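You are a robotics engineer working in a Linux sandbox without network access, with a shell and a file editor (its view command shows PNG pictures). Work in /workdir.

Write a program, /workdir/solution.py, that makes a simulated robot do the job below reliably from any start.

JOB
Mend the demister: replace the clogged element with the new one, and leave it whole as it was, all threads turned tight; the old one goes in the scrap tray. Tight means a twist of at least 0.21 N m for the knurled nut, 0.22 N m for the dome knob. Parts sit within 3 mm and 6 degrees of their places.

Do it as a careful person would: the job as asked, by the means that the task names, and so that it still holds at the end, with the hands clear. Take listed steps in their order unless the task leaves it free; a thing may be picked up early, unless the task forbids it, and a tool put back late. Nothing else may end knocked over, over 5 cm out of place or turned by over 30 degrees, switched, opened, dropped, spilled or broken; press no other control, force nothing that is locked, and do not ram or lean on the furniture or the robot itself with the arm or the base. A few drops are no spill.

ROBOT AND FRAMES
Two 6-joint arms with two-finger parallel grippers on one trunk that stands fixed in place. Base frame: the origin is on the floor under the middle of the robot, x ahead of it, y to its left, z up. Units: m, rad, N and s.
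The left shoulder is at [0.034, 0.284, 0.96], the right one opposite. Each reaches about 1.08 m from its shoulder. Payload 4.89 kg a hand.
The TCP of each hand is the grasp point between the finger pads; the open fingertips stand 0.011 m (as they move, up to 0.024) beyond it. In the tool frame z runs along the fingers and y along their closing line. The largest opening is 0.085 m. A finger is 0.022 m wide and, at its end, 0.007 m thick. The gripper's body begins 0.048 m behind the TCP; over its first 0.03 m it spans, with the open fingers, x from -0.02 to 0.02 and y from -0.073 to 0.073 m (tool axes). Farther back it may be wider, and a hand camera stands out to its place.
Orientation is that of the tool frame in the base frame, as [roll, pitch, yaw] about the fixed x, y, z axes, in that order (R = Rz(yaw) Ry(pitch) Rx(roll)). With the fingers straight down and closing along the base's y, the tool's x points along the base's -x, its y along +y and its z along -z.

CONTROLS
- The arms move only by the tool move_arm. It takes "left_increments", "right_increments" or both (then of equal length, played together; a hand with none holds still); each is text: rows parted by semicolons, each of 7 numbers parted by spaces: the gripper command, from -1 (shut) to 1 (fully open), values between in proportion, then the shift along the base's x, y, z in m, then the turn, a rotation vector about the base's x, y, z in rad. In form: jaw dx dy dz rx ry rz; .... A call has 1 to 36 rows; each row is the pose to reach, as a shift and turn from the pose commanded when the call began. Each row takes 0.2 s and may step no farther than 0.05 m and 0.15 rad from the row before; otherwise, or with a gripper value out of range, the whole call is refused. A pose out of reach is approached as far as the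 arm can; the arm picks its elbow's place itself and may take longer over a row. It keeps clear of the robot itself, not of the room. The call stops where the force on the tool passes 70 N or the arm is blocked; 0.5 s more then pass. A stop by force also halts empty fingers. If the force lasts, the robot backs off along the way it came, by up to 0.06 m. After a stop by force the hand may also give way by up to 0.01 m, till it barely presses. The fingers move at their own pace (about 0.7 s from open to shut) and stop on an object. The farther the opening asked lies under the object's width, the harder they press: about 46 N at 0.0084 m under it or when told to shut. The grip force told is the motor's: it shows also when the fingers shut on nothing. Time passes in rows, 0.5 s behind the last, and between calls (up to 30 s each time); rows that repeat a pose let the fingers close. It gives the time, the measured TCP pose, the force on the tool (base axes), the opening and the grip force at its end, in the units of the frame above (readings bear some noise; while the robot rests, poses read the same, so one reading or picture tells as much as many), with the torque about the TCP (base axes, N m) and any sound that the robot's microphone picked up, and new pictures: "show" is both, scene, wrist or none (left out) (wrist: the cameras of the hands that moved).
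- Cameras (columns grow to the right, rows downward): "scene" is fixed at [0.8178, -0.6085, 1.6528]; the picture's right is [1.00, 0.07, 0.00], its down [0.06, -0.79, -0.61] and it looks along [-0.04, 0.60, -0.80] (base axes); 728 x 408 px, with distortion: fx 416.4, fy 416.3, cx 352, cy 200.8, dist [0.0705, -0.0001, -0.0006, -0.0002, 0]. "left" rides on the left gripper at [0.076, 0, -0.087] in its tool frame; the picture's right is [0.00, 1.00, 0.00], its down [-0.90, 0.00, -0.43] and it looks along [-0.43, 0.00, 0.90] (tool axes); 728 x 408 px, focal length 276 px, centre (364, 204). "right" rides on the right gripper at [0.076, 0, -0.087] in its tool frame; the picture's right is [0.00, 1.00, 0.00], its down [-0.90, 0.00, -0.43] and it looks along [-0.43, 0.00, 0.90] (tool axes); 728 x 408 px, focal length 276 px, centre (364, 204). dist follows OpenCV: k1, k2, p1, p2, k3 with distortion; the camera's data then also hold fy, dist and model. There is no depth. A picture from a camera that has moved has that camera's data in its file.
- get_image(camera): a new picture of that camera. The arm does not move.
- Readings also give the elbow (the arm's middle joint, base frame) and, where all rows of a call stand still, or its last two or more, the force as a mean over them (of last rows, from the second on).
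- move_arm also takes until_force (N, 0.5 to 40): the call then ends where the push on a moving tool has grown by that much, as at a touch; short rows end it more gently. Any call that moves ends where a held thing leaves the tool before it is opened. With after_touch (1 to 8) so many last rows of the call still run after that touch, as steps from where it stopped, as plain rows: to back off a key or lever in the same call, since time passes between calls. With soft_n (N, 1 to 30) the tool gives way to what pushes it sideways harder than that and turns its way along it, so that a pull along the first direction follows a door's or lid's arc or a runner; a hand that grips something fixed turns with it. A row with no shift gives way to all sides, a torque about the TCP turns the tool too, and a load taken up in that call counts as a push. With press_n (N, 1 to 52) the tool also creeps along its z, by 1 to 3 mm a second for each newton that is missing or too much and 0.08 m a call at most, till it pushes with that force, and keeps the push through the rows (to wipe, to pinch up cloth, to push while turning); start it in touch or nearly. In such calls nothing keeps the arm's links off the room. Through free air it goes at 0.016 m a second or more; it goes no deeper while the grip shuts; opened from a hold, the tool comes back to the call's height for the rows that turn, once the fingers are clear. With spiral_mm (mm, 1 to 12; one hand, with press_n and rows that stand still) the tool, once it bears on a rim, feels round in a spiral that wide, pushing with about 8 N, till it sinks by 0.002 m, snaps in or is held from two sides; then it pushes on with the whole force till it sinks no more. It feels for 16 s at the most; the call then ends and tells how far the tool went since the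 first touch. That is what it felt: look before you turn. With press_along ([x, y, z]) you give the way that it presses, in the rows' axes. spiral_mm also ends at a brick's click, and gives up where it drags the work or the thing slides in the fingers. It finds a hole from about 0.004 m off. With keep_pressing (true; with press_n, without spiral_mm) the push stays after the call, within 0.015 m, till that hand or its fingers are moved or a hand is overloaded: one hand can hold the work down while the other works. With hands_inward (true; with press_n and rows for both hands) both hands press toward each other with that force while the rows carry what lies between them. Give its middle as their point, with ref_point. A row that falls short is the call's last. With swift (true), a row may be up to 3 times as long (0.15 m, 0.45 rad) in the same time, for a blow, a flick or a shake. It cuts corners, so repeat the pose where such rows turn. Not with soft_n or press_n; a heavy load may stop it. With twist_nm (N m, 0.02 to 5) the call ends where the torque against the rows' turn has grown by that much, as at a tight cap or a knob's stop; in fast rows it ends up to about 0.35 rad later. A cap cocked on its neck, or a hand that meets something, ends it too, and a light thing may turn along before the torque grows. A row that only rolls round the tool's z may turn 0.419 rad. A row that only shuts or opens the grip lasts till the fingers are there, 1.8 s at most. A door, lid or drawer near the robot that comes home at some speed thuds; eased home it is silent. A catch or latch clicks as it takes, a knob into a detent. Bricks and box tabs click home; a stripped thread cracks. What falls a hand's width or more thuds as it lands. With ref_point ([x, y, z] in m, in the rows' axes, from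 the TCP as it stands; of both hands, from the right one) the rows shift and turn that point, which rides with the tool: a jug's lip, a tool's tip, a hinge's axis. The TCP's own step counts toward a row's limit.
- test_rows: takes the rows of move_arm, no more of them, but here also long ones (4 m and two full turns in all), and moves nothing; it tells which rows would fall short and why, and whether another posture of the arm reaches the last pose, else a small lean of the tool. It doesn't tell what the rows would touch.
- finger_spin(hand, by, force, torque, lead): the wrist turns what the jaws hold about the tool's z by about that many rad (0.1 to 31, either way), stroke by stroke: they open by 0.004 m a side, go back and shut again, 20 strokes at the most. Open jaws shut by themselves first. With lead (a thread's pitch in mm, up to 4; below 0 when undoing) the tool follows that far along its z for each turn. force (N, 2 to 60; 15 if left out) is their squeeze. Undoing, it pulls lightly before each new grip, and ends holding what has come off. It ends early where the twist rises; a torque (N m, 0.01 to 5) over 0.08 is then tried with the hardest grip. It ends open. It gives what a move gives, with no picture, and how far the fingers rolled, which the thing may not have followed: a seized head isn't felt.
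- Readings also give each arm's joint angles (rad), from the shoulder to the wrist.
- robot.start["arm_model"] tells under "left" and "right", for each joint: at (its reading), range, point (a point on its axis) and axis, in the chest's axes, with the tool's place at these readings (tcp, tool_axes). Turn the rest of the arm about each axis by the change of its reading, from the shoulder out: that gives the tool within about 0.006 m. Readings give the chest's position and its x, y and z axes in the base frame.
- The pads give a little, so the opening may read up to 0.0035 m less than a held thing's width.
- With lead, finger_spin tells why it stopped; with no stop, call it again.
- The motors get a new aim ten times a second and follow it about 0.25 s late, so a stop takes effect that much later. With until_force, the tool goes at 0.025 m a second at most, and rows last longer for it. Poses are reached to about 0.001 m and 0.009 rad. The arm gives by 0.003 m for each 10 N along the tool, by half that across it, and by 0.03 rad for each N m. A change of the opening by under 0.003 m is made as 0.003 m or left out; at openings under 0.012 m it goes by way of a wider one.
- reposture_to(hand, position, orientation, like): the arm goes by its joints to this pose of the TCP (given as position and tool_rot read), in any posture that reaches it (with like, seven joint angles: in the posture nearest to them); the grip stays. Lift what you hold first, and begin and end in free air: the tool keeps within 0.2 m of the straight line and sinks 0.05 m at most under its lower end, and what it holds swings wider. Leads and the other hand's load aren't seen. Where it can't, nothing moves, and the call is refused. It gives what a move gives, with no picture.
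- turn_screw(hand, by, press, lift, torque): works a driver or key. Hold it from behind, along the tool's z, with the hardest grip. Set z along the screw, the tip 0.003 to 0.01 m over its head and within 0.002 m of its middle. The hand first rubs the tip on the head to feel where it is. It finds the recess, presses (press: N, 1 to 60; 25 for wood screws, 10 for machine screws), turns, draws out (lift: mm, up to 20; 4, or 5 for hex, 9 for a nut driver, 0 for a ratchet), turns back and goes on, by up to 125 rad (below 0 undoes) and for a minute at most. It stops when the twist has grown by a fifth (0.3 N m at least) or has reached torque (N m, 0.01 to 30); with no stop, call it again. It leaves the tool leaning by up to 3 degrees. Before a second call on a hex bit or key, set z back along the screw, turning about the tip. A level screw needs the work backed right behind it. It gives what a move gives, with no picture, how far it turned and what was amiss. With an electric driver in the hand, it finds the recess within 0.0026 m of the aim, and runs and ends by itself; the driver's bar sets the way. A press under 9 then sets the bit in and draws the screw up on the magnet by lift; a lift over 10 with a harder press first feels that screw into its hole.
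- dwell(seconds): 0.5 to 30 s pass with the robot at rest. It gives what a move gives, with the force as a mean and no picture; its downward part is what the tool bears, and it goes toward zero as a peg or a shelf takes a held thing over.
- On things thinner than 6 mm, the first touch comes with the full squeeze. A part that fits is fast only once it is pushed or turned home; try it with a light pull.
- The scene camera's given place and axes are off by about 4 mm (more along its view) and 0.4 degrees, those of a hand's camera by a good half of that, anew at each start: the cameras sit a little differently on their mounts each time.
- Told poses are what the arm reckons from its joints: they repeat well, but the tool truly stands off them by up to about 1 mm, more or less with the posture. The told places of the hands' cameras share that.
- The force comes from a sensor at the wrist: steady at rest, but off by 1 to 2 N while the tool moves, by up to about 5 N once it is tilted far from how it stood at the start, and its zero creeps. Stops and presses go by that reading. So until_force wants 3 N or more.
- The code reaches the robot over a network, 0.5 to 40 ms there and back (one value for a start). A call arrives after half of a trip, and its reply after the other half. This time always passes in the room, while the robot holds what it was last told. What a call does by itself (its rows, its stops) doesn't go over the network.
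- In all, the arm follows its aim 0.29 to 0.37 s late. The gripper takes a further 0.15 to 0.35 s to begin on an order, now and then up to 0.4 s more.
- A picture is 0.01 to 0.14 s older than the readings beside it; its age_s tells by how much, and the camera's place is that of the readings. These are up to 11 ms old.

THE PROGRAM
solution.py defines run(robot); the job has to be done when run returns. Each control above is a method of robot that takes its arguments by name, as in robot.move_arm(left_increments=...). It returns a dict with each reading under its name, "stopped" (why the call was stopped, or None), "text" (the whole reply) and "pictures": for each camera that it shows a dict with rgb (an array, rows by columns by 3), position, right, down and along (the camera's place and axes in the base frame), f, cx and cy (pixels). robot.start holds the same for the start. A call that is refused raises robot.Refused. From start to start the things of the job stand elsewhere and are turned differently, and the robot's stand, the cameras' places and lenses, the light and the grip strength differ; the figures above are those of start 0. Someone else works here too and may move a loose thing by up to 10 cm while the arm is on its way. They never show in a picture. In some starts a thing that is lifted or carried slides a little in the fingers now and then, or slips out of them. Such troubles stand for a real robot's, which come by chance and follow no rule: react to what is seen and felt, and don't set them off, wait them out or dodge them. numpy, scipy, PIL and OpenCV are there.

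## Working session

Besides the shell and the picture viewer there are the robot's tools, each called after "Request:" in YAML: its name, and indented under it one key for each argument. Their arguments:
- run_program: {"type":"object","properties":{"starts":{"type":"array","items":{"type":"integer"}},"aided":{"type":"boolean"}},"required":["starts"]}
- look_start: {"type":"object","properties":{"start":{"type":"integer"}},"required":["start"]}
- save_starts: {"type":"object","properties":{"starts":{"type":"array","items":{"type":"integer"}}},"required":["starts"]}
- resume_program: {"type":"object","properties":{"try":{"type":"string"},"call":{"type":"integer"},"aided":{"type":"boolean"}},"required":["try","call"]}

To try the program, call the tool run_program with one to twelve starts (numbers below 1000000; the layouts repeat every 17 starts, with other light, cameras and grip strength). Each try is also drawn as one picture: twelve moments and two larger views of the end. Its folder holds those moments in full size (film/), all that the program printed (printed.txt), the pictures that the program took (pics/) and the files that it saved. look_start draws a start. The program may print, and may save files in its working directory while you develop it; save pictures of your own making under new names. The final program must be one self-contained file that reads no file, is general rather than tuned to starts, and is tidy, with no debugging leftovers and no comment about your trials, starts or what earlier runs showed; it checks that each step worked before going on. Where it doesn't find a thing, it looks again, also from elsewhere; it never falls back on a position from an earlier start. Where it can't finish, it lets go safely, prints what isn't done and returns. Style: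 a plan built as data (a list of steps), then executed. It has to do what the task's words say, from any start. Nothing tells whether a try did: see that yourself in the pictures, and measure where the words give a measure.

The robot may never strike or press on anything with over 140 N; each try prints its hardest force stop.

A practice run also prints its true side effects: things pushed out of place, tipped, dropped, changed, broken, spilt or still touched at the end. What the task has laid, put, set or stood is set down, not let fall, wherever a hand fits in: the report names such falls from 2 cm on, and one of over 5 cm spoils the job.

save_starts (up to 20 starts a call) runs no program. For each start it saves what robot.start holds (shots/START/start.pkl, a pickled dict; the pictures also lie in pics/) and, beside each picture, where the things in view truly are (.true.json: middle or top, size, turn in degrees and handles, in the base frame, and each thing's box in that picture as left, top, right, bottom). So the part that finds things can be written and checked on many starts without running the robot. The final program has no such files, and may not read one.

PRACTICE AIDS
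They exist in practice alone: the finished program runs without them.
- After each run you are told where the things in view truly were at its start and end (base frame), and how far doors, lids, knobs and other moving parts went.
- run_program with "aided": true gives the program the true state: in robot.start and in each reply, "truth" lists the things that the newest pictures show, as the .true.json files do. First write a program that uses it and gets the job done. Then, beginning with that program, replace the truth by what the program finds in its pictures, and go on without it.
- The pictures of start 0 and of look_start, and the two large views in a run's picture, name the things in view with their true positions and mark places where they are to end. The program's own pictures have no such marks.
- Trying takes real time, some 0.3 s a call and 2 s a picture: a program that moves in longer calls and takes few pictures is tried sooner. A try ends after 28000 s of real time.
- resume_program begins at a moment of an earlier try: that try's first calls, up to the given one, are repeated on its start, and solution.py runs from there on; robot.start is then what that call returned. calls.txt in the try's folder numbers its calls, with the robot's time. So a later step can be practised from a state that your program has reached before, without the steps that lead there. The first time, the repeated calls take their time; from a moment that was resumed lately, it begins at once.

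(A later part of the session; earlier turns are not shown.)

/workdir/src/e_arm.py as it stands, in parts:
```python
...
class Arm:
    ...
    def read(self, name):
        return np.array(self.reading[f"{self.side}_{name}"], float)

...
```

Request:
run_program:
  starts: [131,132,133,134,135,136,137,138,140,143,146,147]
  aided: true

```text
start 131: the program ran to its end; ended at 673 s after 369 calls; force stops 0; side effects: none; picture: runs/020_start131/film.png
truly, at the start (base frame, m): element middle [0.678, -0.164, 0.762], turned 49.0 degrees; filter dome middle [0.799, -0.12, 0.818], turned -45.0 degrees; dome knob middle [0.799, -0.12, 0.878], turned -45.0 degrees; scrap tray top [1.014, -0.297, 0.744], turned -64.0 degrees; fire hose cabinet right door middle [0.568, 0.491, 1.1], turned to 0.0 degrees (shut 0.0, open 100.0)
truly, at the end (base frame, m): element middle [0.8, -0.12, 0.79], turned 49.0 degrees; clamp plate middle [0.799, -0.121, 0.819], turned -66.0 degrees; filter dome middle [0.838, -0.28, 0.79], turned -60.0 degrees; knurled nut middle [0.869, 0.124, 0.747], turned -179.0 degrees; clogged element middle [1.015, -0.296, 0.766], turned -59.0 degrees; demister leaflet middle [1.098, -0.058, 0.873], turned -45.0 degrees; fire hose cabinet right door middle [0.568, 0.491, 1.1], turned to 0.0 degrees (shut 0.0, open 100.0)
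truly, parts that move: fire hose cabinet right door turns from 0 (shut) to 100 (open) degrees: 0 at the start, 0 to 0 on the way, 0 at the end; blue mailer left inner wall turns from 90 (shut) to 0 (open) degrees: 0 at the start, 0 to 0 on the way, 0 at the end; blue mailer left outer wall turns from 90 (shut) to 0 (open) degrees: -0 at the start, -0 to -0 on the way, -0 at the end
The clamp plate was toppled; fetching it again.
The clamp plate was let fall; fetching it again.
The clamp plate was let fall; fetching it again.
The clamp plate was let fall; fetching it again.
The knurled nut was let fall; fetching it again.
Stopped: the knurled nut is out of reach. Not done: screw the knurled nut tight; fit the dome; screw the dome knob tight; stand clear.

start 132: the program ran to its end; ended at 1190 s after 587 calls; force stops 0; side effects: mf cover was dropped, not set down; mf spent was dropped, not set down; picture: runs/020_start132/film.png
truly, at the start (base frame, m): element middle [0.896, -0.037, 0.762], turned -156.0 degrees; filter dome middle [0.764, -0.085, 0.818], turned -45.0 degrees; dome knob middle [0.764, -0.085, 0.878], turned -45.0 degrees; scrap tray top [0.929, -0.245, 0.744], turned 77.0 degrees; fire hose cabinet right door middle [0.533, 0.526, 1.1], turned to 0.0 degrees (shut 0.0, open 100.0); scrap tray middle [0.929, -0.245, 0.755], turned 77.0 degrees
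truly, at the end (base frame, m): element middle [0.764, -0.084, 0.79], turned -141.0 degrees; filter dome middle [0.765, -0.085, 0.818], turned -31.0 degrees; dome knob middle [0.764, -0.085, 0.878], turned -178.0 degrees; clogged element middle [0.928, -0.247, 0.766], turned 42.0 degrees; scrap tray top [0.929, -0.245, 0.744], turned 77.0 degrees; fire hose cabinet right door middle [0.533, 0.526, 1.1], turned to 0.0 degrees (shut 0.0, open 100.0); scrap tray middle [0.929, -0.245, 0.755], turned 77.0 degrees
truly, parts that move: fire hose cabinet right door turns from 0 (shut) to 100 (open) degrees: 0 at the start, 0 to 0 on the way, 0 at the end; blue mailer left inner wall turns from 90 (shut) to 0 (open) degrees: 0 at the start, 0 to 0 on the way, 0 at the end
The dome was let fall; fetching it again.
The clamp plate was toppled; fetching it again.
The clamp plate was let fall; fetching it again.
The clogged element was let fall; fetching it again.
The clogged element was let fall; fetching it again.
The clogged element was let fall; fetching it again.
The clogged element slipped out of the fingers; fetching it again.
The new element was let fall; fetching it again.
The dome slipped out of the fingers; fetching it again.

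start 133: the program ran to its end; ended at 858 s after 436 calls; force stops 0; side effects: none; picture: runs/020_start133/film.png
truly, at the start (base frame, m): element middle [0.737, -0.256, 0.762], turned -48.0 degrees; filter dome middle [0.764, -0.085, 0.818], turned -45.0 degrees; dome knob middle [0.764, -0.085, 0.878], turned -45.0 degrees; scrap tray top [1.016, -0.3, 0.744], turned -8.0 degrees
truly, at the end (base frame, m): element middle [0.763, -0.085, 0.79], turned -34.0 degrees; filter dome middle [0.765, -0.086, 0.818], turned -46.0 degrees; dome knob middle [0.764, -0.085, 0.878], turned -18.0 degrees; clogged element middle [1.015, -0.3, 0.766], turned -42.0 degrees; scrap tray top [1.017, -0.3, 0.744], turned -8.0 degrees; fire hose cabinet right door middle [0.533, 0.526, 1.1], turned to 0.0 degrees (shut 0.0, open 100.0)
truly, parts that move: fire hose cabinet right door turns from 0 (shut) to 100 (open) degrees: 0 at the start, 0 to 0 on the way, 0 at the end; blue mailer left inner wall turns from 90 (shut) to 0 (open) degrees: 0 at the start, 0 to 0 on the way, 0 at the end; blue mailer left wall top turns from 90 (shut) to 0 (open) degrees: 0 at the start, 0 to 0 on the way, 0 at the end; blue mailer left outer wall turns from 90 (shut) to 0 (open) degrees: -0 at the start, -0 to -0 on the way, -0 at the end; blue mailer left back ear turns from 90 (shut) to 0 (open) degrees: 0 at the start, 0 to 0 on the way, 0 at the end; blue mailer left front ear turns from 90 (shut) to 0 (open) degrees: -0 at the start, -0 to -0 on the way, -0 at the end
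The clamp plate was toppled; fetching it again.
The clamp plate was let fall; fetching it again.

start 134: the program ran to its end; ended at 219 s after 101 calls; force stops 0; side effects: mf cover on the floor; picture: runs/020_start134/film.png
truly, at the start (base frame, m): element middle [0.811, -0.348, 0.762], turned -167.0 degrees; filter dome middle [0.728, -0.191, 0.818], turned -45.0 degrees; dome knob middle [0.728, -0.191, 0.878], turned -45.0 degrees; scrap tray top [0.958, -0.411, 0.744], turned -62.0 degrees; fire hose cabinet right door middle [0.498, 0.42, 1.1], turned to 0.0 degrees (shut 0.0, open 100.0)
truly, at the end (base frame, m): element middle [0.811, -0.348, 0.762], turned -167.0 degrees; clamp plate middle [0.728, -0.191, 0.819], turned -45.0 degrees; filter dome middle [-0.155, -0.716, 0.05], turned -87.0 degrees; knurled nut middle [0.728, -0.191, 0.833], turned -45.0 degrees; dome knob middle [0.728, -0.046, 0.75], turned 167.0 degrees; clogged element middle [0.728, -0.191, 0.79], turned -45.0 degrees; scrap tray top [0.958, -0.411, 0.744], turned -62.0 degrees; fire hose cabinet right door middle [0.498, 0.42, 1.1], turned to 0.0 degrees (shut 0.0, open 100.0)
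truly, parts that move: fire hose cabinet right door turns from 0 (shut) to 100 (open) degrees: 0 at the start, 0 to 0 on the way, 0 at the end
The dome was let fall; fetching it again.
Stopped: the dome was not found. Not done: lift the dome off; unscrew the knurled nut; lift the clamp plate off; put the clogged element in the scrap tray; fit the new element; fit the clamp plate; screw the knurled nut tight; fit the dome; screw the dome knob tight; stand clear.

start 135: the program ran to its end; ended at 1036 s after 546 calls; force stops 0; side effects: none; picture: runs/020_start135/film.png
truly, at the start (base frame, m): element middle [0.83, -0.208, 0.762], turned 17.0 degrees; filter dome middle [0.799, -0.05, 0.818], turned -45.0 degrees; dome knob middle [0.799, -0.05, 0.878], turned -45.0 degrees; scrap tray top [0.999, -0.286, 0.744], turned -27.0 degrees; fire hose cabinet right door middle [0.569, 0.561, 1.1], turned to 0.0 degrees (shut 0.0, open 100.0)
truly, at the end (base frame, m): element middle [0.799, -0.049, 0.79], turned 23.0 degrees; filter dome middle [0.799, -0.049, 0.818], turned -45.0 degrees; dome knob middle [0.799, -0.05, 0.878], turned -40.0 degrees; clogged element middle [0.995, -0.284, 0.766], turned -61.0 degrees; scrap tray top [0.999, -0.286, 0.744], turned -27.0 degrees; fire hose cabinet right door middle [0.569, 0.561, 1.1], turned to 0.0 degrees (shut 0.0, open 100.0)
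truly, parts that move: fire hose cabinet right door turns from 0 (shut) to 100 (open) degrees: 0 at the start, 0 to 0 on the way, 0 at the end; blue mailer left inner wall turns from 90 (shut) to 0 (open) degrees: 0 at the start, 0 to 0 on the way, 0 at the end; blue mailer left wall top turns from 90 (shut) to 0 (open) degrees: 0 at the start, 0 to 0 on the way, 0 at the end; blue mailer left outer wall turns from 90 (shut) to 0 (open) degrees: -0 at the start, -0 to -0 on the way, -0 at the end; blue mailer left back ear turns from 90 (shut) to 0 (open) degrees: 0 at the start, 0 to 0 on the way, 0 at the end; blue mailer left front ear turns from 90 (shut) to 0 (open) degrees: -0 at the start, -0 to -0 on the way, -0 at the end
The knurled nut was let fall; fetching it again.
The clamp plate was toppled; fetching it again.
The dome knob was let fall; fetching it again.
The dome knob was let fall; fetching it again.
The dome knob does not stand where it was put; fetching it again.
The dome knob was let fall; fetching it again.

start 136: the program ran to its end; ended at 1014 s after 526 calls; force stops 0; side effects: none; picture: runs/020_start136/film.png
truly, at the start (base frame, m): element middle [0.864, -0.068, 0.762], turned 41.0 degrees; filter dome middle [0.764, -0.085, 0.818], turned -45.0 degrees; dome knob middle [0.764, -0.085, 0.878], turned -45.0 degrees; scrap tray top [0.874, -0.232, 0.744], turned -60.0 degrees; fire hose cabinet right door middle [0.533, 0.526, 1.1], turned to 0.0 degrees (shut 0.0, open 100.0)
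truly, at the end (base frame, m): filter dome middle [0.764, -0.085, 0.818], turned -78.0 degrees; dome knob middle [0.764, -0.085, 0.878], turned 80.0 degrees; clogged element middle [0.874, -0.231, 0.766], turned -84.0 degrees; scrap tray top [0.874, -0.232, 0.744], turned -60.0 degrees; fire hose cabinet right door middle [0.533, 0.526, 1.1], turned to 0.0 degrees (shut 0.0, open 100.0); scrap tray middle [0.874, -0.232, 0.755], turned -60.0 degrees
truly, parts that move: fire hose cabinet right door turns from 0 (shut) to 100 (open) degrees: 0 at the start, 0 to 0 on the way, 0 at the end
The clamp plate was toppled; fetching it again.
The clamp plate was let fall; fetching it again.
The clamp plate slipped out of the fingers; fetching it again.
The dome was let fall; fetching it again.
The dome was let fall; fetching it again.
The dome knob was let fall; fetching it again.

start 137: the program ran to its end; ended at 795 s after 404 calls; force stops 0; side effects: none; picture: runs/020_start137/film.png
truly, at the start (base frame, m): element middle [0.742, -0.385, 0.762], turned -164.0 degrees; filter dome middle [0.728, -0.191, 0.818], turned -45.0 degrees; dome knob middle [0.728, -0.191, 0.878], turned -45.0 degrees; scrap tray top [0.947, -0.336, 0.744], turned -63.0 degrees; fire hose cabinet right door middle [0.498, 0.42, 1.1], turned to 0.0 degrees (shut 0.0, open 100.0)
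truly, at the end (base frame, m): element middle [0.728, -0.192, 0.79], turned -148.0 degrees; filter dome middle [0.729, -0.191, 0.818], turned -46.0 degrees; dome knob middle [0.739, -0.191, 0.884], turned 81.0 degrees; clogged element middle [0.948, -0.334, 0.766], turned -90.0 degrees; scrap tray top [0.947, -0.336, 0.744], turned -63.0 degrees; fire hose cabinet right door middle [0.498, 0.42, 1.1], turned to 0.0 degrees (shut 0.0, open 100.0); demister leaflet middle [1.028, -0.079, 0.873], turned -34.0 degrees; scrap tray middle [0.947, -0.336, 0.755], turned -63.0 degrees
truly, parts that move: fire hose cabinet right door turns from 0 (shut) to 100 (open) degrees: 0 at the start, 0 to 0 on the way, 0 at the end; blue mailer left inner wall turns from 90 (shut) to 0 (open) degrees: 0 at the start, 0 to 0 on the way, 0 at the end; blue mailer left wall top turns from 90 (shut) to 0 (open) degrees: 0 at the start, 0 to 0 on the way, 0 at the end
The clamp plate was toppled; fetching it again.
The clamp plate was let fall; fetching it again.
The dome knob was let fall; fetching it again.
Stopped: the dome knob was not found. Not done: screw the dome knob tight; stand clear.

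start 138: the program ran to its end; ended at 945 s after 471 calls; force stops 0; side effects: none; picture: runs/020_start138/film.png
truly, at the start (base frame, m): element middle [0.755, -0.217, 0.762], turned 129.0 degrees; filter dome middle [0.764, -0.085, 0.818], turned -45.0 degrees; dome knob middle [0.764, -0.085, 0.878], turned -45.0 degrees; scrap tray top [0.955, -0.124, 0.744], turned -59.0 degrees; fire hose cabinet right door middle [0.533, 0.526, 1.1], turned to 0.0 degrees (shut 0.0, open 100.0)
truly, at the end (base frame, m): element middle [0.763, -0.085, 0.79], turned 113.0 degrees; filter dome middle [0.764, -0.086, 0.818], turned -45.0 degrees; dome knob middle [0.764, -0.085, 0.878], turned -5.0 degrees; clogged element middle [0.955, -0.123, 0.766], turned -51.0 degrees; scrap tray top [0.955, -0.123, 0.744], turned -59.0 degrees; fire hose cabinet right door middle [0.533, 0.526, 1.1], turned to 0.0 degrees (shut 0.0, open 100.0); scrap tray middle [0.955, -0.123, 0.755], turned -59.0 degrees
truly, parts that move: fire hose cabinet right door turns from 0 (shut) to 100 (open) degrees: 0 at the start, 0 to 0 on the way, 0 at the end
The clamp plate was toppled; fetching it again.
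The clogged element was let fall; fetching it again.
The new element was let fall; fetching it again.

start 140: the program ran to its end; ended at 835 s after 422 calls; force stops 0; side effects: none; picture: runs/020_start140/film.png
truly, at the start (base frame, m): element middle [0.645, -0.217, 0.762], turned 14.0 degrees; filter dome middle [0.764, -0.156, 0.818], turned -45.0 degrees; dome knob middle [0.764, -0.156, 0.878], turned -45.0 degrees; scrap tray top [0.856, -0.298, 0.744], turned 117.0 degrees; fire hose cabinet right door middle [0.533, 0.455, 1.1], turned to 0.0 degrees (shut 0.0, open 100.0)
truly, at the end (base frame, m): element middle [0.764, -0.156, 0.79], turned 14.0 degrees; filter dome middle [0.763, -0.157, 0.818], turned -43.0 degrees; dome knob middle [0.764, -0.156, 0.878], turned -173.0 degrees; clogged element middle [0.855, -0.295, 0.766], turned -52.0 degrees; scrap tray top [0.856, -0.298, 0.744], turned 117.0 degrees; fire hose cabinet right door middle [0.533, 0.455, 1.1], turned to 0.0 degrees (shut 0.0, open 100.0); scrap tray middle [0.856, -0.298, 0.755], turned 117.0 degrees; demister leaflet middle [1.005, -0.093, 0.873], turned -29.0 degrees
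truly, parts that move: fire hose cabinet right door turns from 0 (shut) to 100 (open) degrees: 0 at the start, 0 to 0 on the way, 0 at the end
The clamp plate was toppled; fetching it again.

start 143: the program ran to its end; ended at 847 s after 445 calls; force stops 0; side effects: none; picture: runs/020_start143/film.png
truly, at the start (base frame, m): element middle [0.698, -0.165, 0.762], turned -166.0 degrees; filter dome middle [0.799, -0.12, 0.818], turned -45.0 degrees; dome knob middle [0.799, -0.12, 0.878], turned -45.0 degrees; scrap tray top [0.918, -0.348, 0.744], turned -35.0 degrees; fire hose cabinet right door middle [0.569, 0.491, 1.1], turned to 0.0 degrees (shut 0.0, open 100.0)
truly, at the end (base frame, m): element middle [0.799, -0.12, 0.79], turned -159.0 degrees; filter dome middle [0.8, -0.121, 0.818], turned -45.0 degrees; dome knob middle [0.666, -0.06, 0.758], turned -60.0 degrees; clogged element middle [0.919, -0.348, 0.766], turned -65.0 degrees; scrap tray top [0.919, -0.348, 0.744], turned -35.0 degrees; demister leaflet middle [0.993, 0.018, 0.873], turned -65.0 degrees; fire hose cabinet right door middle [0.569, 0.491, 1.1], turned to 0.0 degrees (shut 0.0, open 100.0); scrap tray middle [0.919, -0.348, 0.755], turned -35.0 degrees
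truly, parts that move: fire hose cabinet right door turns from 0 (shut) to 100 (open) degrees: 0 at the start, 0 to 0 on the way, 0 at the end; blue mailer left inner wall turns from 90 (shut) to 0 (open) degrees: 0 at the start, 0 to 0 on the way, 0 at the end; blue mailer left wall top turns from 90 (shut) to 0 (open) degrees: 0 at the start, 0 to 0 on the way, 0 at the end
The clamp plate was toppled; fetching it again.
The clamp plate was let fall; fetching it again.
The dome knob was let fall; fetching it again.
The dome knob does not stand where it was put; fetching it again.
Stopped: a pose was out of reach. Not done: screw the dome knob tight; stand clear.

start 146: the program ran to its end; ended at 879 s after 441 calls; force stops 0; side effects: mf spent was dropped, not set down; picture: runs/020_start146/film.png
truly, at the start (base frame, m): element middle [0.829, -0.29, 0.762], turned 121.0 degrees; filter dome middle [0.834, -0.085, 0.818], turned -45.0 degrees; dome knob middle [0.834, -0.085, 0.878], turned -45.0 degrees; scrap tray top [0.974, -0.232, 0.744], turned 139.0 degrees; fire hose cabinet right door middle [0.604, 0.526, 1.1], turned to 0.0 degrees (shut 0.0, open 100.0)
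truly, at the end (base frame, m): element middle [0.834, -0.084, 0.79], turned 135.0 degrees; filter dome middle [0.835, -0.084, 0.818], turned -45.0 degrees; dome knob middle [0.834, -0.085, 0.878], turned 21.0 degrees; clogged element middle [0.972, -0.231, 0.766], turned -62.0 degrees; scrap tray top [0.974, -0.232, 0.744], turned 139.0 degrees; fire hose cabinet right door middle [0.604, 0.526, 1.1], turned to 0.0 degrees (shut 0.0, open 100.0); scrap tray middle [0.974, -0.232, 0.755], turned 139.0 degrees
truly, parts that move: fire hose cabinet right door turns from 0 (shut) to 100 (open) degrees: 0 at the start, 0 to 0 on the way, 0 at the end
The clamp plate was toppled; fetching it again.
The clogged element was let fall; fetching it again.
The clamp plate was let fall; fetching it again.

start 147: the program ran to its end; ended at 816 s after 414 calls; force stops 0; side effects: none; picture: runs/020_start147/film.png
truly, at the start (base frame, m): element middle [0.681, -0.291, 0.762], turned 56.0 degrees; filter dome middle [0.764, -0.226, 0.818], turned -45.0 degrees; dome knob middle [0.764, -0.226, 0.878], turned -45.0 degrees; scrap tray top [0.867, -0.434, 0.744], turned -108.0 degrees; fire hose cabinet right door middle [0.533, 0.385, 1.1], turned to 0.0 degrees (shut 0.0, open 100.0)
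truly, at the end (base frame, m): element middle [0.763, -0.226, 0.79], turned 41.0 degrees; filter dome middle [0.763, -0.226, 0.818], turned -44.0 degrees; dome knob middle [0.764, -0.226, 0.878], turned 64.0 degrees; clogged element middle [0.867, -0.439, 0.766], turned -105.0 degrees; scrap tray top [0.867, -0.434, 0.744], turned -108.0 degrees; fire hose cabinet right door middle [0.533, 0.385, 1.1], turned to 0.0 degrees (shut 0.0, open 100.0); demister leaflet middle [0.958, -0.092, 0.873], turned -59.0 degrees; scrap tray middle [0.867, -0.434, 0.755], turned -108.0 degrees
truly, parts that move: fire hose cabinet right door turns from 0 (shut) to 100 (open) degrees: 0 at the start, 0 to 0 on the way, 0 at the end; blue mailer left inner wall turns from 90 (shut) to 0 (open) degrees: 0 at the start, 0 to 0 on the way, 0 at the end
The clamp plate was toppled; fetching it again.
The clogged element was let fall; fetching it again.
The clamp plate was let fall; fetching it again.
```

```bash
cd /workdir && for s in 132 136 138 146 147; do echo == $s; grep -A4 "LET FALL\|DROPPED ('slipped" runs/020_start$s/log.txt | python -c "
import sys,re
t=sys.stdin.read()
for blk in t.split('--\n'):
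    L=blk.split('\n'); print(L[0][:90], '->', ' '.join(l.split('|')[1][:150] for l in L if 'PIC scene' in l))
"; done
```

```text
== 132
!!!! LET FALL dome row 1 at [0.6889 0.0595 0.8725] ->  clamp plate [0.764, -0.085, 0.819] tilt 0 yaw -45.0; filter dome [0.702, 0.068, 0.79] tilt 0 yaw -30.0; knurled nut [0.764, -0.085, 0.833] tilt 0 yaw
!!!! LET FALL clamp plate row 5 at [ 0.6318 -0.1065  0.9296] ->  clamp plate [0.634, -0.106, 0.747] tilt 0 yaw -75.0
!!!! LET FALL clogged element row 11 at [ 0.6921 -0.1193  0.9676] ->  clogged element [0.665, -0.088, 0.768] tilt 5 yaw -110.0
!!!! LET FALL clogged element row 15 at [ 0.6917 -0.1192  0.9665] ->  clogged element [0.674, -0.082, 0.767] tilt 11 yaw -174.0
!!!! LET FALL clogged element row 15 at [ 0.6917 -0.1195  0.9674] ->  dome knob [0.632, -0.027, 0.75] tilt 0 yaw 145.0; clogged element [0.647, -0.072, 0.766] tilt 90 yaw 49.0
!!!! DROPPED ('slipped out of the fingers',) _dropping<move<take<transfer ->  clogged element [0.725, -0.212, 0.762] tilt 180 yaw 49.0
!!!! LET FALL new element row 6 at [ 0.8959 -0.0372  0.9367] ->  element [0.874, -0.02, 0.762] tilt 0 yaw -141.0
!!!! DROPPED ('slipped out of the fingers',) _dropping<move<take<transfer ->  filter dome [0.678, 0.035, 0.79] tilt 0 yaw -24.0
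== 136
!!!! LET FALL clamp plate row 2 at [ 0.7667 -0.2659  0.9063] ->  clamp plate [0.741, -0.31, 0.747] tilt 180 yaw 82.0
!!!! DROPPED ('slipped out of the fingers',) _dropping<move<take<transfer ->  clamp plate [0.728, -0.237, 0.747] tilt 0 yaw -65.0
!!!! LET FALL dome row 0 at [ 0.7323 -0.03    1.0067] ->  filter dome [0.684, 0.057, 0.79] tilt 0 yaw -27.0
!!!! LET FALL dome row 5 at [ 0.7642 -0.0886  1.0062] ->  filter dome [0.764, -0.086, 0.824] tilt 3 yaw -54.0
!!!! LET FALL dome knob row 2 at [ 0.7664 -0.0864  0.9291] ->  dome knob [0.764, -0.085, 0.884] tilt 0 yaw 106.0
== 138
!!!! LET FALL clogged element row 3 at [ 0.955  -0.1233  0.8252] ->  clogged element [0.96, -0.121, 0.766] tilt 0 yaw -52.0
!!!! LET FALL new element row 6 at [ 0.7554 -0.2157  0.9362] ->  element [0.756, -0.221, 0.762] tilt 0 yaw 123.0
== 146
!!!! LET FALL clogged element row 0 at [ 0.9717 -0.2315  0.8062] ->  clogged element [0.977, -0.23, 0.766] tilt 0 yaw -63.0
!!!! LET FALL clamp plate row 0 at [ 0.7946 -0.2123  0.8609] ->  clamp plate [0.794, -0.211, 0.747] tilt 0 yaw -83.0
== 147
!!!! LET FALL clogged element row 2 at [ 0.8502 -0.3993  0.9367] ->  knurled nut [0.876, -0.306, 0.747] tilt 0 yaw 93.0; clogged element [0.837, -0.315, 0.762] tilt 0 yaw -41.0
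!!!! LET FALL clamp plate row 5 at [ 0.6669 -0.0874  0.9295] ->  clamp plate [0.666, -0.088, 0.747] tilt 0 yaw -71.0
```

```bash
cd /workdir && tail -42 runs/020_start143/log.txt | grep -v "fit foot\|best_place" | cut -c1-260; echo; tail -22 runs/020_start131/log.txt | cut -c1-200
```

```text
#428 t815 rt1501 _dropping<move<travel<set_down  p[0.6549, -0.0729, 0.7955] q6 -0.19 F[0.8, 0.5, 0.1] Tz 0.05 w 0.0360 g44 
#429 PIC right look<check_hold<set_down<park | dome knob [0.67, -0.065, 0.784] tilt 92 yaw -59.0
#430 t818 rt1510 _dropping<feel<set_down<park {'until_force': 4.0} p[0.6555, -0.0728, 0.7693] q6 -0.19 F[0.8, -0.1, 0.7] Tz 0.08 w 0.0360 g44 stopped in row 7 (right hand): the force on the tool changed by as much as was asked; the commanded pose now lies on t
#431 t819 rt1513 _dropping<open<release<set_down  p[0.6547, -0.0724, 0.7691] q6 -0.19 F[0.8, 0.4, 0.1] Tz 0.05 w 0.0528 g0 
#432 t820 rt1515 _dropping<move<release<set_down  p[0.6542, -0.0732, 0.8197] q6 -0.19 F[0.3, -0.5, -0.6] Tz 0.08 w 0.0528 g0 
#433 t825 rt1522 _dropping<move<travel<close_views  p[0.6688, -0.0636, 0.9278] q6 -2.10 F[0.2, 0.2, -0.4] Tz 0.01 w 0.0528 g0 
#434 PIC right look<close_views<inspect<release | dome knob [0.666, -0.06, 0.758] tilt 90 yaw -60.0
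#435 t830 rt1530 _dropping<move<travel<close_views  p[0.6689, -0.0637, 0.9279] q6 0.00 F[-0.1, -0.4, -0.9] Tz 0.01 w 0.0528 g0 
#436 PIC right look<close_views<inspect<release | 
#437 t835 rt1537 _dropping<move<travel<close_views  p[0.6691, -0.0638, 0.9279] q6 2.10 F[-0.1, -0.2, -0.6] Tz 0.00 w 0.0528 g0 
#438 PIC right look<close_views<inspect<release | 
!!!! DROPPED ('does not stand where it was put',) release<set_down<park<transfer
#439 PIC scene _dropped<release<set_down<park | 
#440 PIC right _dropped<release<set_down<park | 
#441 t838 rt1548 _dropping<open<transfer  p[0.669, -0.0638, 0.9279] q6 2.10 F[-0.1, -0.4, -0.7] Tz 0.01 w 0.0528 g0 
#442 t843 rt1554 _dropping<move<travel<reach_for  p[0.7258, -0.15, 0.9578] q6 -0.11 F[-0.2, 0.4, -0.7] Tz 0.01 w 0.0528 g0 
#443 t845 rt1557 _dropping<move<travel<reach_for  p[0.7001, -0.0462, 0.9301] q6 -0.11 F[0.1, -0.1, -1.3] Tz -0.05 w 0.0528 g0 right hand out of reach, approached as far as the arm can: row 6 (row 6: joint 3 at its end (1 is at the shoulder); short by 0.009 m a
#444 t846 rt1559 _dropping<open<let_go  p[0.7003, -0.047, 0.9299] q6 -0.11 F[-0.3, -0.4, -1.1] Tz -0.04 w 0.0686 g0 
#445 t847 rt1560 _dropping<move<let_go  p[0.6986, -0.0476, 0.9392] q6 -0.11 F[-0.2, -1.1, -2.1] Tz -0.12 w 0.0686 g0 right hand out of reach, approached as far as the arm can: row 1 (row 1: joint 3 at its end (1 is at the shoulder); short by 0.021 m and 0.0 ra

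#355 t653 rt1266 _dropping<move<take<transfer  p[0.7233, -0.0039, 0.9278] q6 -2.75 F[-0.2, -0.4, -0.5] Tz 0.00 w 0.0280 g42 
#356 PIC right look<check_hold<take<transfer | knurled nut [0.724, -0.005, 0.908] tilt 0 yaw -164.0
       fit foot [ 0.7235 -0.0028  0.8999] axis [-0.0004 -0.      1.    ] support 0.94 n 108
       fit foot [ 0.7242 -0.0028  0.9004] axis [-0.0274 -0.0001  0.9996] support 0.94 n 109
#357 t655 rt1270 _dropping<move<travel<lower_on_stud  p[0.7984, -0.1213, 0.9275] q6 -2.90 F[-0.4, 0.8, 0.3] Tz 0.00 w 0.0364 g0 heard: thud
!!!! LET FALL knurled nut row 2 at [ 0.7984 -0.1213  0.9275]
!!!! DROPPED ('was let fall',) _dropping<move<travel<lower_on_stud
#358 PIC scene _dropped<_dropping<move<travel | knurled nut [0.869, 0.124, 0.747] tilt 0 yaw -179.0
#359 PIC right _dropped<_dropping<move<travel | 
#360 t656 rt1274 _dropping<open<transfer  p[0.7984, -0.1214, 0.9273] q6 -2.90 F[-0.4, 0.9, 0.2] Tz 0.01 w 0.0451 g0 
#361 PIC right look<other_views<seek<take | 
       best_place [0.8704 0.1247 0.7398] 0.85 [0. 0. 1.]
#362 t659 rt1280 _dropping<move<travel<close_views  p[0.7958, 0.0746, 0.9285] q6 -2.10 F[-0.5, 0.1, 0.5] Tz 0.02 w 0.0451 g0 
#363 PIC right look<close_views<inspect<seek | 
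#364 t664 rt1286 _dropping<move<travel<close_views  p[0.7956, 0.0748, 0.9285] q6 0.00 F[-0.5, 0.1, -0.3] Tz 0.00 w 0.0451 g0 
#365 PIC right look<close_views<inspect<seek | 
#366 t669 rt1293 _dropping<move<travel<close_views  p[0.7961, 0.0748, 0.9284] q6 2.10 F[0.2, -0.3, 0.1] Tz 0.00 w 0.0451 g0 
#367 PIC right look<close_views<inspect<seek | 
       fit foot [0.8688 0.1262 0.7397] axis [0.0006 0.0017 1.    ] support 0.94 n 241
       fit foot [0.8689 0.1262 0.7564] axis [ 0.018   0.0105 -0.9998] support 0.65 n 331
#368 t672 rt1299 _dropping<open<let_go  p[0.796, 0.0748, 0.9285] q6 2.10 F[0.1, 0.0, -0.2] Tz 0.00 w 0.0612 g0 
#369 t673 rt1300 _dropping<move<let_go  p[0.7957, 0.074, 0.9598] q6 2.09 F[-0.5, 0.1, 0.3] Tz -0.01 w 0.0612 g0 
```

```bash
cd /workdir; ls; wc -l src/*.py; cat dev/mk.sh; cat src/a_head.py src/b_parts.py src/e_arm.py
```

```text
__pycache__
dev
pics
runs
shots
solution.py
src
start0
   73 src/a_head.py
   63 src/b_parts.py
  225 src/c_vision.py
  108 src/d_find.py
  209 src/e_arm.py
  672 src/f_job.py
 1350 total
#!/bin/bash
# mk.sh [hook]: build solution.py
cd /workdir; cat src/*.py > solution.py; [ "$1" = hook ] && cat dev/hook.py >> solution.py; python -m py_compile solution.py && wc -l solution.py
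"""Mend the demister: strip it, swap its element, and build it up again.

The right hand does the work; the left one is drawn back out of its way.
All lengths are in m, angles in rad, forces in N, in the robot's base frame.
"""
from contextlib import suppress
from dataclasses import dataclass, replace
from functools import cached_property
from itertools import chain
from typing import NamedTuple

import cv2
import numpy as np
from scipy import ndimage
from scipy.spatial.transform import Rotation

UP = np.array([0.0, 0.0, 1.0])
STILL = np.zeros(3)


class Trouble(Exception):
    """A step could not be done."""


class Setback(Trouble):
    """A part has to be fetched anew."""


def unit(v):
    return v / np.linalg.norm(v, axis=-1, keepdims=True)


def turn(rotvec):
    return Rotation.from_rotvec(rotvec).as_matrix()


def rotvec_of(matrix):
    return Rotation.from_matrix(matrix).as_rotvec()


def heading(angle):
    return np.array([np.cos(angle), np.sin(angle), 0.0])


def wrapped(angle):
    return (angle + np.pi) % (2 * np.pi) - np.pi


def flat(v):
    return np.asarray(v, float) * [1.0, 1.0, 0.0]


def apart(a, b):
    """The level distance between points."""
    return np.linalg.norm(flat(a - b), axis=-1)


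def at_height(point, z):
    return np.array([point[0], point[1], z])


def tilted(*degrees):
    """Axes with these tilts, all the way round."""
    return [np.sin(tilt) * heading(yaw) + np.cos(tilt) * UP for tilt in np.radians(degrees)
            for yaw in np.linspace(0, 2 * np.pi, 20 if np.sin(tilt) > 0.01 else 1, endpoint=False)]


def across(axis):
    """Two unit vectors at right angles to an axis and to each other."""
    first = unit(np.cross(axis, [0.0, 1.0, 0.0] if abs(axis[1]) < 0.9 else [1.0, 0.0, 0.0]))
    return first, np.cross(axis, first)




# ---------------------------------------------------------------- the parts

@dataclass(frozen=True)
class Shape:
    """A turned part. Pairs are (radius, height over its foot)."""
    paint: str
    profile: tuple      # the outer line, from the foot up
    rings: tuple        # circles that show as edges
    below: tuple = ()   # more circles, that show only when it is tipped over
    tilts: tuple = ()   # in degrees: the other ways it can rest, besides upright
    bore: float = 0.0   # the radius of the hole through it

    @property
    def height(self):
        return self.profile[-1][1]

    @property
    def radius(self):
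        return max(r for r, _ in self.profile)

    def radius_at(self, z):
        r, h = np.array(self.profile).T
        return np.interp(z, h + 1e-9 * np.arange(len(h)), r, left=-1.0, right=-1.0)

    def base(self, axis):
        """From its foot to the spot under its middle on which it rests, with its axis this way."""
        lowest = min(z * axis[2] - r * np.hypot(axis[0], axis[1]) for r, z in self.profile)
        return flat(axis) * self.height / 2 + lowest * UP

    def under(self, other):
        """This shape with another one standing on it."""
        def lifted(pairs):
            return tuple((r, h + self.height) for r, h in pairs)
        return Shape(self.paint, self.profile + lifted(other.profile), self.rings + lifted(other.rings))


DOME = Shape("red",
             ((0.042, 0.0), (0.042, 0.069), (0.039, 0.0768), (0.020, 0.0823), (0.020, 0.098), (0.019, 0.100)),
             ((0.0421, 0.039), (0.0421, 0.0528), (0.039, 0.0768), (0.021, 0.082), (0.0193, 0.0995), (0.004, 0.100)),
             below=((0.042, 0.0),), tilts=(90, 137, 180))
KNOB = Shape("dark",
             ((0.010, 0.0), (0.010, 0.0058), (0.0178, 0.0058), (0.0178, 0.016), (0.015, 0.0203)),
             ((0.0178, 0.0058), (0.0178, 0.016), (0.0151, 0.0203)),
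             below=((0.010, 0.0), (0.0033, 0.0)), tilts=(90, 180))
NUT = Shape("yellow",
            ((0.0085, 0.0), (0.0085, 0.004), (0.0141, 0.004), (0.0141, 0.0146)),
            ((0.0142, 0.0039), (0.0141, 0.0146), (0.0044, 0.0144)),
            below=((0.0085, 0.0), (0.0044, 0.0)), tilts=(90, 180), bore=0.0046)
PLATE = Shape("pale",
              ((0.0246, 0.0), (0.0246, 0.003), (0.0116, 0.003), (0.0116, 0.0136)),
              ((0.0246, 0.0), (0.0248, 0.003), (0.0117, 0.0035), (0.0116, 0.0136), (0.0045, 0.0137)),
              below=((0.0045, 0.0),), tilts=(180,), bore=0.0047)
ELEMENT = Shape("dark",
                ((0.0257, 0.0), (0.0257, 0.0437)),
                ((0.0257, 0.0003), (0.0257, 0.0437), (0.0141, 0.0445), (0.0123, 0.0404), (0.0123, 0.0025)),
                below=((0.0257, 0.0045), (0.0257, 0.0395), (0.0141, -0.0005)), tilts=(90,), bore=0.013)
CLOSED = DOME.under(KNOB)

TRAY_HALF, TRAY_RIM, TRAY_FLOOR = 0.065, 0.030, 0.004
CUP_FLOOR = 0.028       # over the bench
STUD_TOP = 0.112        # over the cup's floor


# ---------------------------------------------------------------- the arm

PAD = 0.022                     # a finger's width
GIVE = np.array([0.00015, 0.00015, 0.0003])     # the arm's give for each N, with the fingers down


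@dataclass(frozen=True)
class Pose:
    """A hand's pose with the closing line level. It leans about that line: below 0, its camera goes up."""
    point: np.ndarray
    yaw: float
    lean: float = 0.0

    @property
    def axes(self):
        return turn(self.yaw * UP) @ turn([0.0, -self.lean, 0.0]) @ np.diag([-1.0, 1.0, -1.0])

    def raised(self, by):
        return replace(self, point=self.point + by * UP)

    def at_least(self, z):
        return self.raised(max(z - self.point[2], 0.0))

    def fingertips(self, width):
        """The height of the fingers' lowest corner at this opening."""
        return self.point[2] - tip_reach(width) * np.cos(self.lean) - PAD / 2 * abs(np.sin(self.lean))


def righting_lean(axis):
    """The lean at which the hand holds upright what has this axis in the tool's frame."""
    return np.arctan2(-axis[0], -axis[2])


class Posture(NamedTuple):
    """How the arm stands for a pose."""
    bearing: float          # of the plane in which it bends
    spare: float            # the reach that is left
    roll: float             # the last joint's angle
    forearm: np.ndarray     # where the forearm meets the wrist


class Arm:
    """One arm: its readings, its reach, and its moves. It keeps count of the pose last commanded."""
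    OPEN = 0.085
    ROLL_END = 2.9

    def __init__(self, robot, side):
        self.robot, self.side, self.reading = robot, side, robot.start
        self.opening, self.held_width = self.OPEN, None
        self.aim_point, self.aim_axes = self.point, self.axes
        model = robot.start["arm_model"][side]
        points, axes = np.array(model["point"]), np.array(model["axis"])
        self.shoulder = robot.start["chest position"] + points[0]
        self.length = np.linalg.norm(np.cross(np.diff(points[2:5], axis=0), axes[1]), axis=1).sum()
        self.offset = (points[5] - points[0]) @ axes[1]
        self.wrist = abs((points[6] - points[5]) @ axes[5])
        self.hand = (model["tcp"] - points[5]) @ axes[6]

    def read(self, name):
        return np.array(self.reading[f"{self.side}_{name}"], float)

    @property
    def point(self):
        return self.read("position")

    @property
    def axes(self):
        return Rotation.from_euler("xyz", self.read("tool_rot")).as_matrix()

    @property
    def width(self):
        return float(self.read("gripper_width"))

    @property
    def force(self):
        return self.read("wrist_force")

    @property
    def roll_angle(self):
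        return self.read("joint angles")[6]

    @property
    def pose(self):
        """The commanded pose."""
        _, y, z = self.aim_axes.T
        yaw = np.arctan2(-y[0], y[1])
        return Pose(self.aim_point, yaw, np.arctan2(z @ heading(yaw), -z[2]))

    def posture(self, pose):
        x, _, z = pose.axes.T
        wrist = pose.point - self.hand * z - self.shoulder
        bearing = np.arctan2(wrist[1], wrist[0]) - np.arcsin(self.offset / np.hypot(wrist[0], wrist[1]))
        bend = unit(np.cross(z, heading(bearing + np.pi / 2)))
        forearm = wrist - self.wrist * bend
        spare = self.length - np.hypot(forearm @ heading(bearing), forearm[2])
        return Posture(bearing, spare, np.arctan2(np.cross(x, bend) @ z, -bend @ x), self.shoulder + forearm)

    def upright(self, point, roll=0.0):
        """The pose with the fingers straight down and the last joint at this angle."""
        return Pose(point, self.posture(Pose(point, 0.0)).bearing - roll)

    def reaches(self, *poses):
        return all(p.spare > 0.012 and abs(p.roll) < self.ROLL_END + 0.05 for p in map(self.posture, poses))

    def balls(self, pose, width):
        """Middles and radii of balls that cover the hand, at this opening, and the wrist."""
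        half, tip, posture = width / 2, tip_reach(width), self.posture(pose)
        finger = [(0, half + 0.003, tip - 0.01, 0.011), (0, half + 0.008, tip - 0.03, 0.015),
                  (0, half + 0.018, -0.04, 0.02), (0, 0.05, -0.065, 0.023)]
        body = [(0, 0, -0.078, 0.032), (0, 0, -0.11, 0.042), (0, 0, -0.15, 0.045), (0, 0, -0.19, 0.048),
                (0, 0, -0.24, 0.065), (0.076, 0, -0.1, 0.03)]
        hand = np.array(body + finger + [(x, -y, z, r) for x, y, z, r in finger])
        housings = posture.forearm - np.outer([0.0, self.offset], heading(posture.bearing + np.pi / 2))
        return np.vstack([pose.point + hand[:, :3] @ pose.axes.T, housings]), np.r_[hand[:, 3], 0.06, 0.06]

    def way(self, start, goal, step=0.04):
        """The poses of the rows from start to goal, turning the way that the last joint allows."""
        bearings = [self.posture(pose).bearing for pose in (start, goal)]
        swing = wrapped(goal.yaw - bearings[1]) - wrapped(start.yaw - bearings[0]) + bearings[1] - bearings[0]
        shift, tip = goal.point - start.point, goal.lean - start.lean
        count = int(max(np.linalg.norm(shift) / step, np.hypot(swing, tip) / 0.125)) + 1
        return [Pose(start.point + s * shift, start.yaw + s * swing, start.lean + s * tip)
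                for s in np.arange(1, count + 1) / count]

    def play(self, rows, **options):
        """Run rows of (shift, turn). Tells why they were stopped, if they were."""
        jaw = np.clip(2 * self.opening / self.OPEN - 1, -1, 1)
        text = "; ".join(" ".join(f"{v:.5f}" for v in (jaw, *shift, *spin)) for shift, spin in rows)
        self.reading = self.robot.move_arm(**{self.side + "_increments": text}, **options)
        stopped, short = self.reading["stopped"], "out of reach" in self.reading["text"]
        shift, spin = rows[-1]
        if "press_n" in options:
            self.aim_point, self.aim_axes = self.point - GIVE * self.force, self.axes
        elif stopped and "on the row's line" in self.reading["text"]:
            along = unit(shift)
            self.aim_point = self.aim_point + ((self.point - self.aim_point) @ along) * along
        elif stopped or short:
            self.aim_point, self.aim_axes = self.point, self.axes
        else:
            self.aim_point, self.aim_axes = self.aim_point + shift, turn(spin) @ self.aim_axes
        if self.held_width and (self.width < self.held_width - 0.008 or "left the tool" in (stopped or "")):
            self.held_width = None
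            raise Setback("slipped out of the fingers")
        if short:
            raise Trouble("a pose was out of reach")
        return stopped

    def follow(self, poses, **options):
        for first in range(0, len(poses), 22):
            rows = [(pose.point - self.aim_point, rotvec_of(pose.axes @ self.aim_axes.T))
                    for pose in poses[first:first + 22]]
            if self.play(rows, **options):
                return True
        return False

    def move(self, *goals, step=0.04):
        """Go through free air by way of these poses."""
        poses = [self.pose]
        for goal in goals:
            poses += self.way(poses[-1], goal, step)
        if self.follow(poses[1:] + poses[-1:]):
            raise Trouble("the hand was stopped on its way")
        if self.recount():
            self.follow(poses[-1:] * 2)

    def recount(self):
        """With no load on the hand, it stands at the commanded pose. Tells whether the count was off."""
        off = np.linalg.norm(self.point - self.aim_point) > 0.0012
        if off:
            self.aim_point = self.point
        return off

    def feel(self, goal, force=4.0):
        """Go slowly toward a pose, till a touch. Tells whether there was one."""
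        return self.follow(self.way(self.pose, goal, 0.006), until_force=force)

    def spiral(self, width_mm):
        """Feel round for the hole under the held part, push it down, and give way to what side load is left."""
        self.play([(STILL, STILL)] * 2, press_n=8, spiral_mm=width_mm, press_along=[0, 0, -1])
        self.play([(GIVE * flat(self.force), STILL)] * 2)

    def roll(self, to, pitch=0.0, rate=0.4, pull=0.0, **options):
        """Roll the tool till the last joint is at this angle, following a thread; then draw it back by `pull`."""
        angle, z = to - self.roll_angle, self.aim_axes[:, 2]
        count = int(abs(angle) / rate) + 1
        rows = [(z * pitch * a / (2 * np.pi), z * a) for a in angle * np.arange(1, count + 1) / count]
        last = rows[-1][0] - pull * z, rows[-1][1]
        return self.play(rows + [last] * (2 if pull else 0), **options)

    def open(self, width=OPEN):
        self.opening, self.held_width = width, None
        self.play([(STILL, STILL)])
        self.recount()

    def shut(self, width):
        """Shut the fingers. Tells whether they hold something of this width."""
        self.opening = 0.0
        self.play([(STILL, STILL)])
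        self.held_width = width if abs(self.width - width) < 0.004 else None
        return self.held_width is not None

    def spin(self, by, torque, pitch):
        """Screw on in the wrist's own short strokes, and end open. Tells whether the torque was reached."""
        self.reading = self.robot.finger_spin(hand=self.side, by=by, torque=torque, lead=1000 * pitch)
        self.aim_point, self.aim_axes, self.held_width = self.point, self.axes, None
        self.opening = self.width
        return "torque asked for" in (self.reading["stopped"] or "")
```

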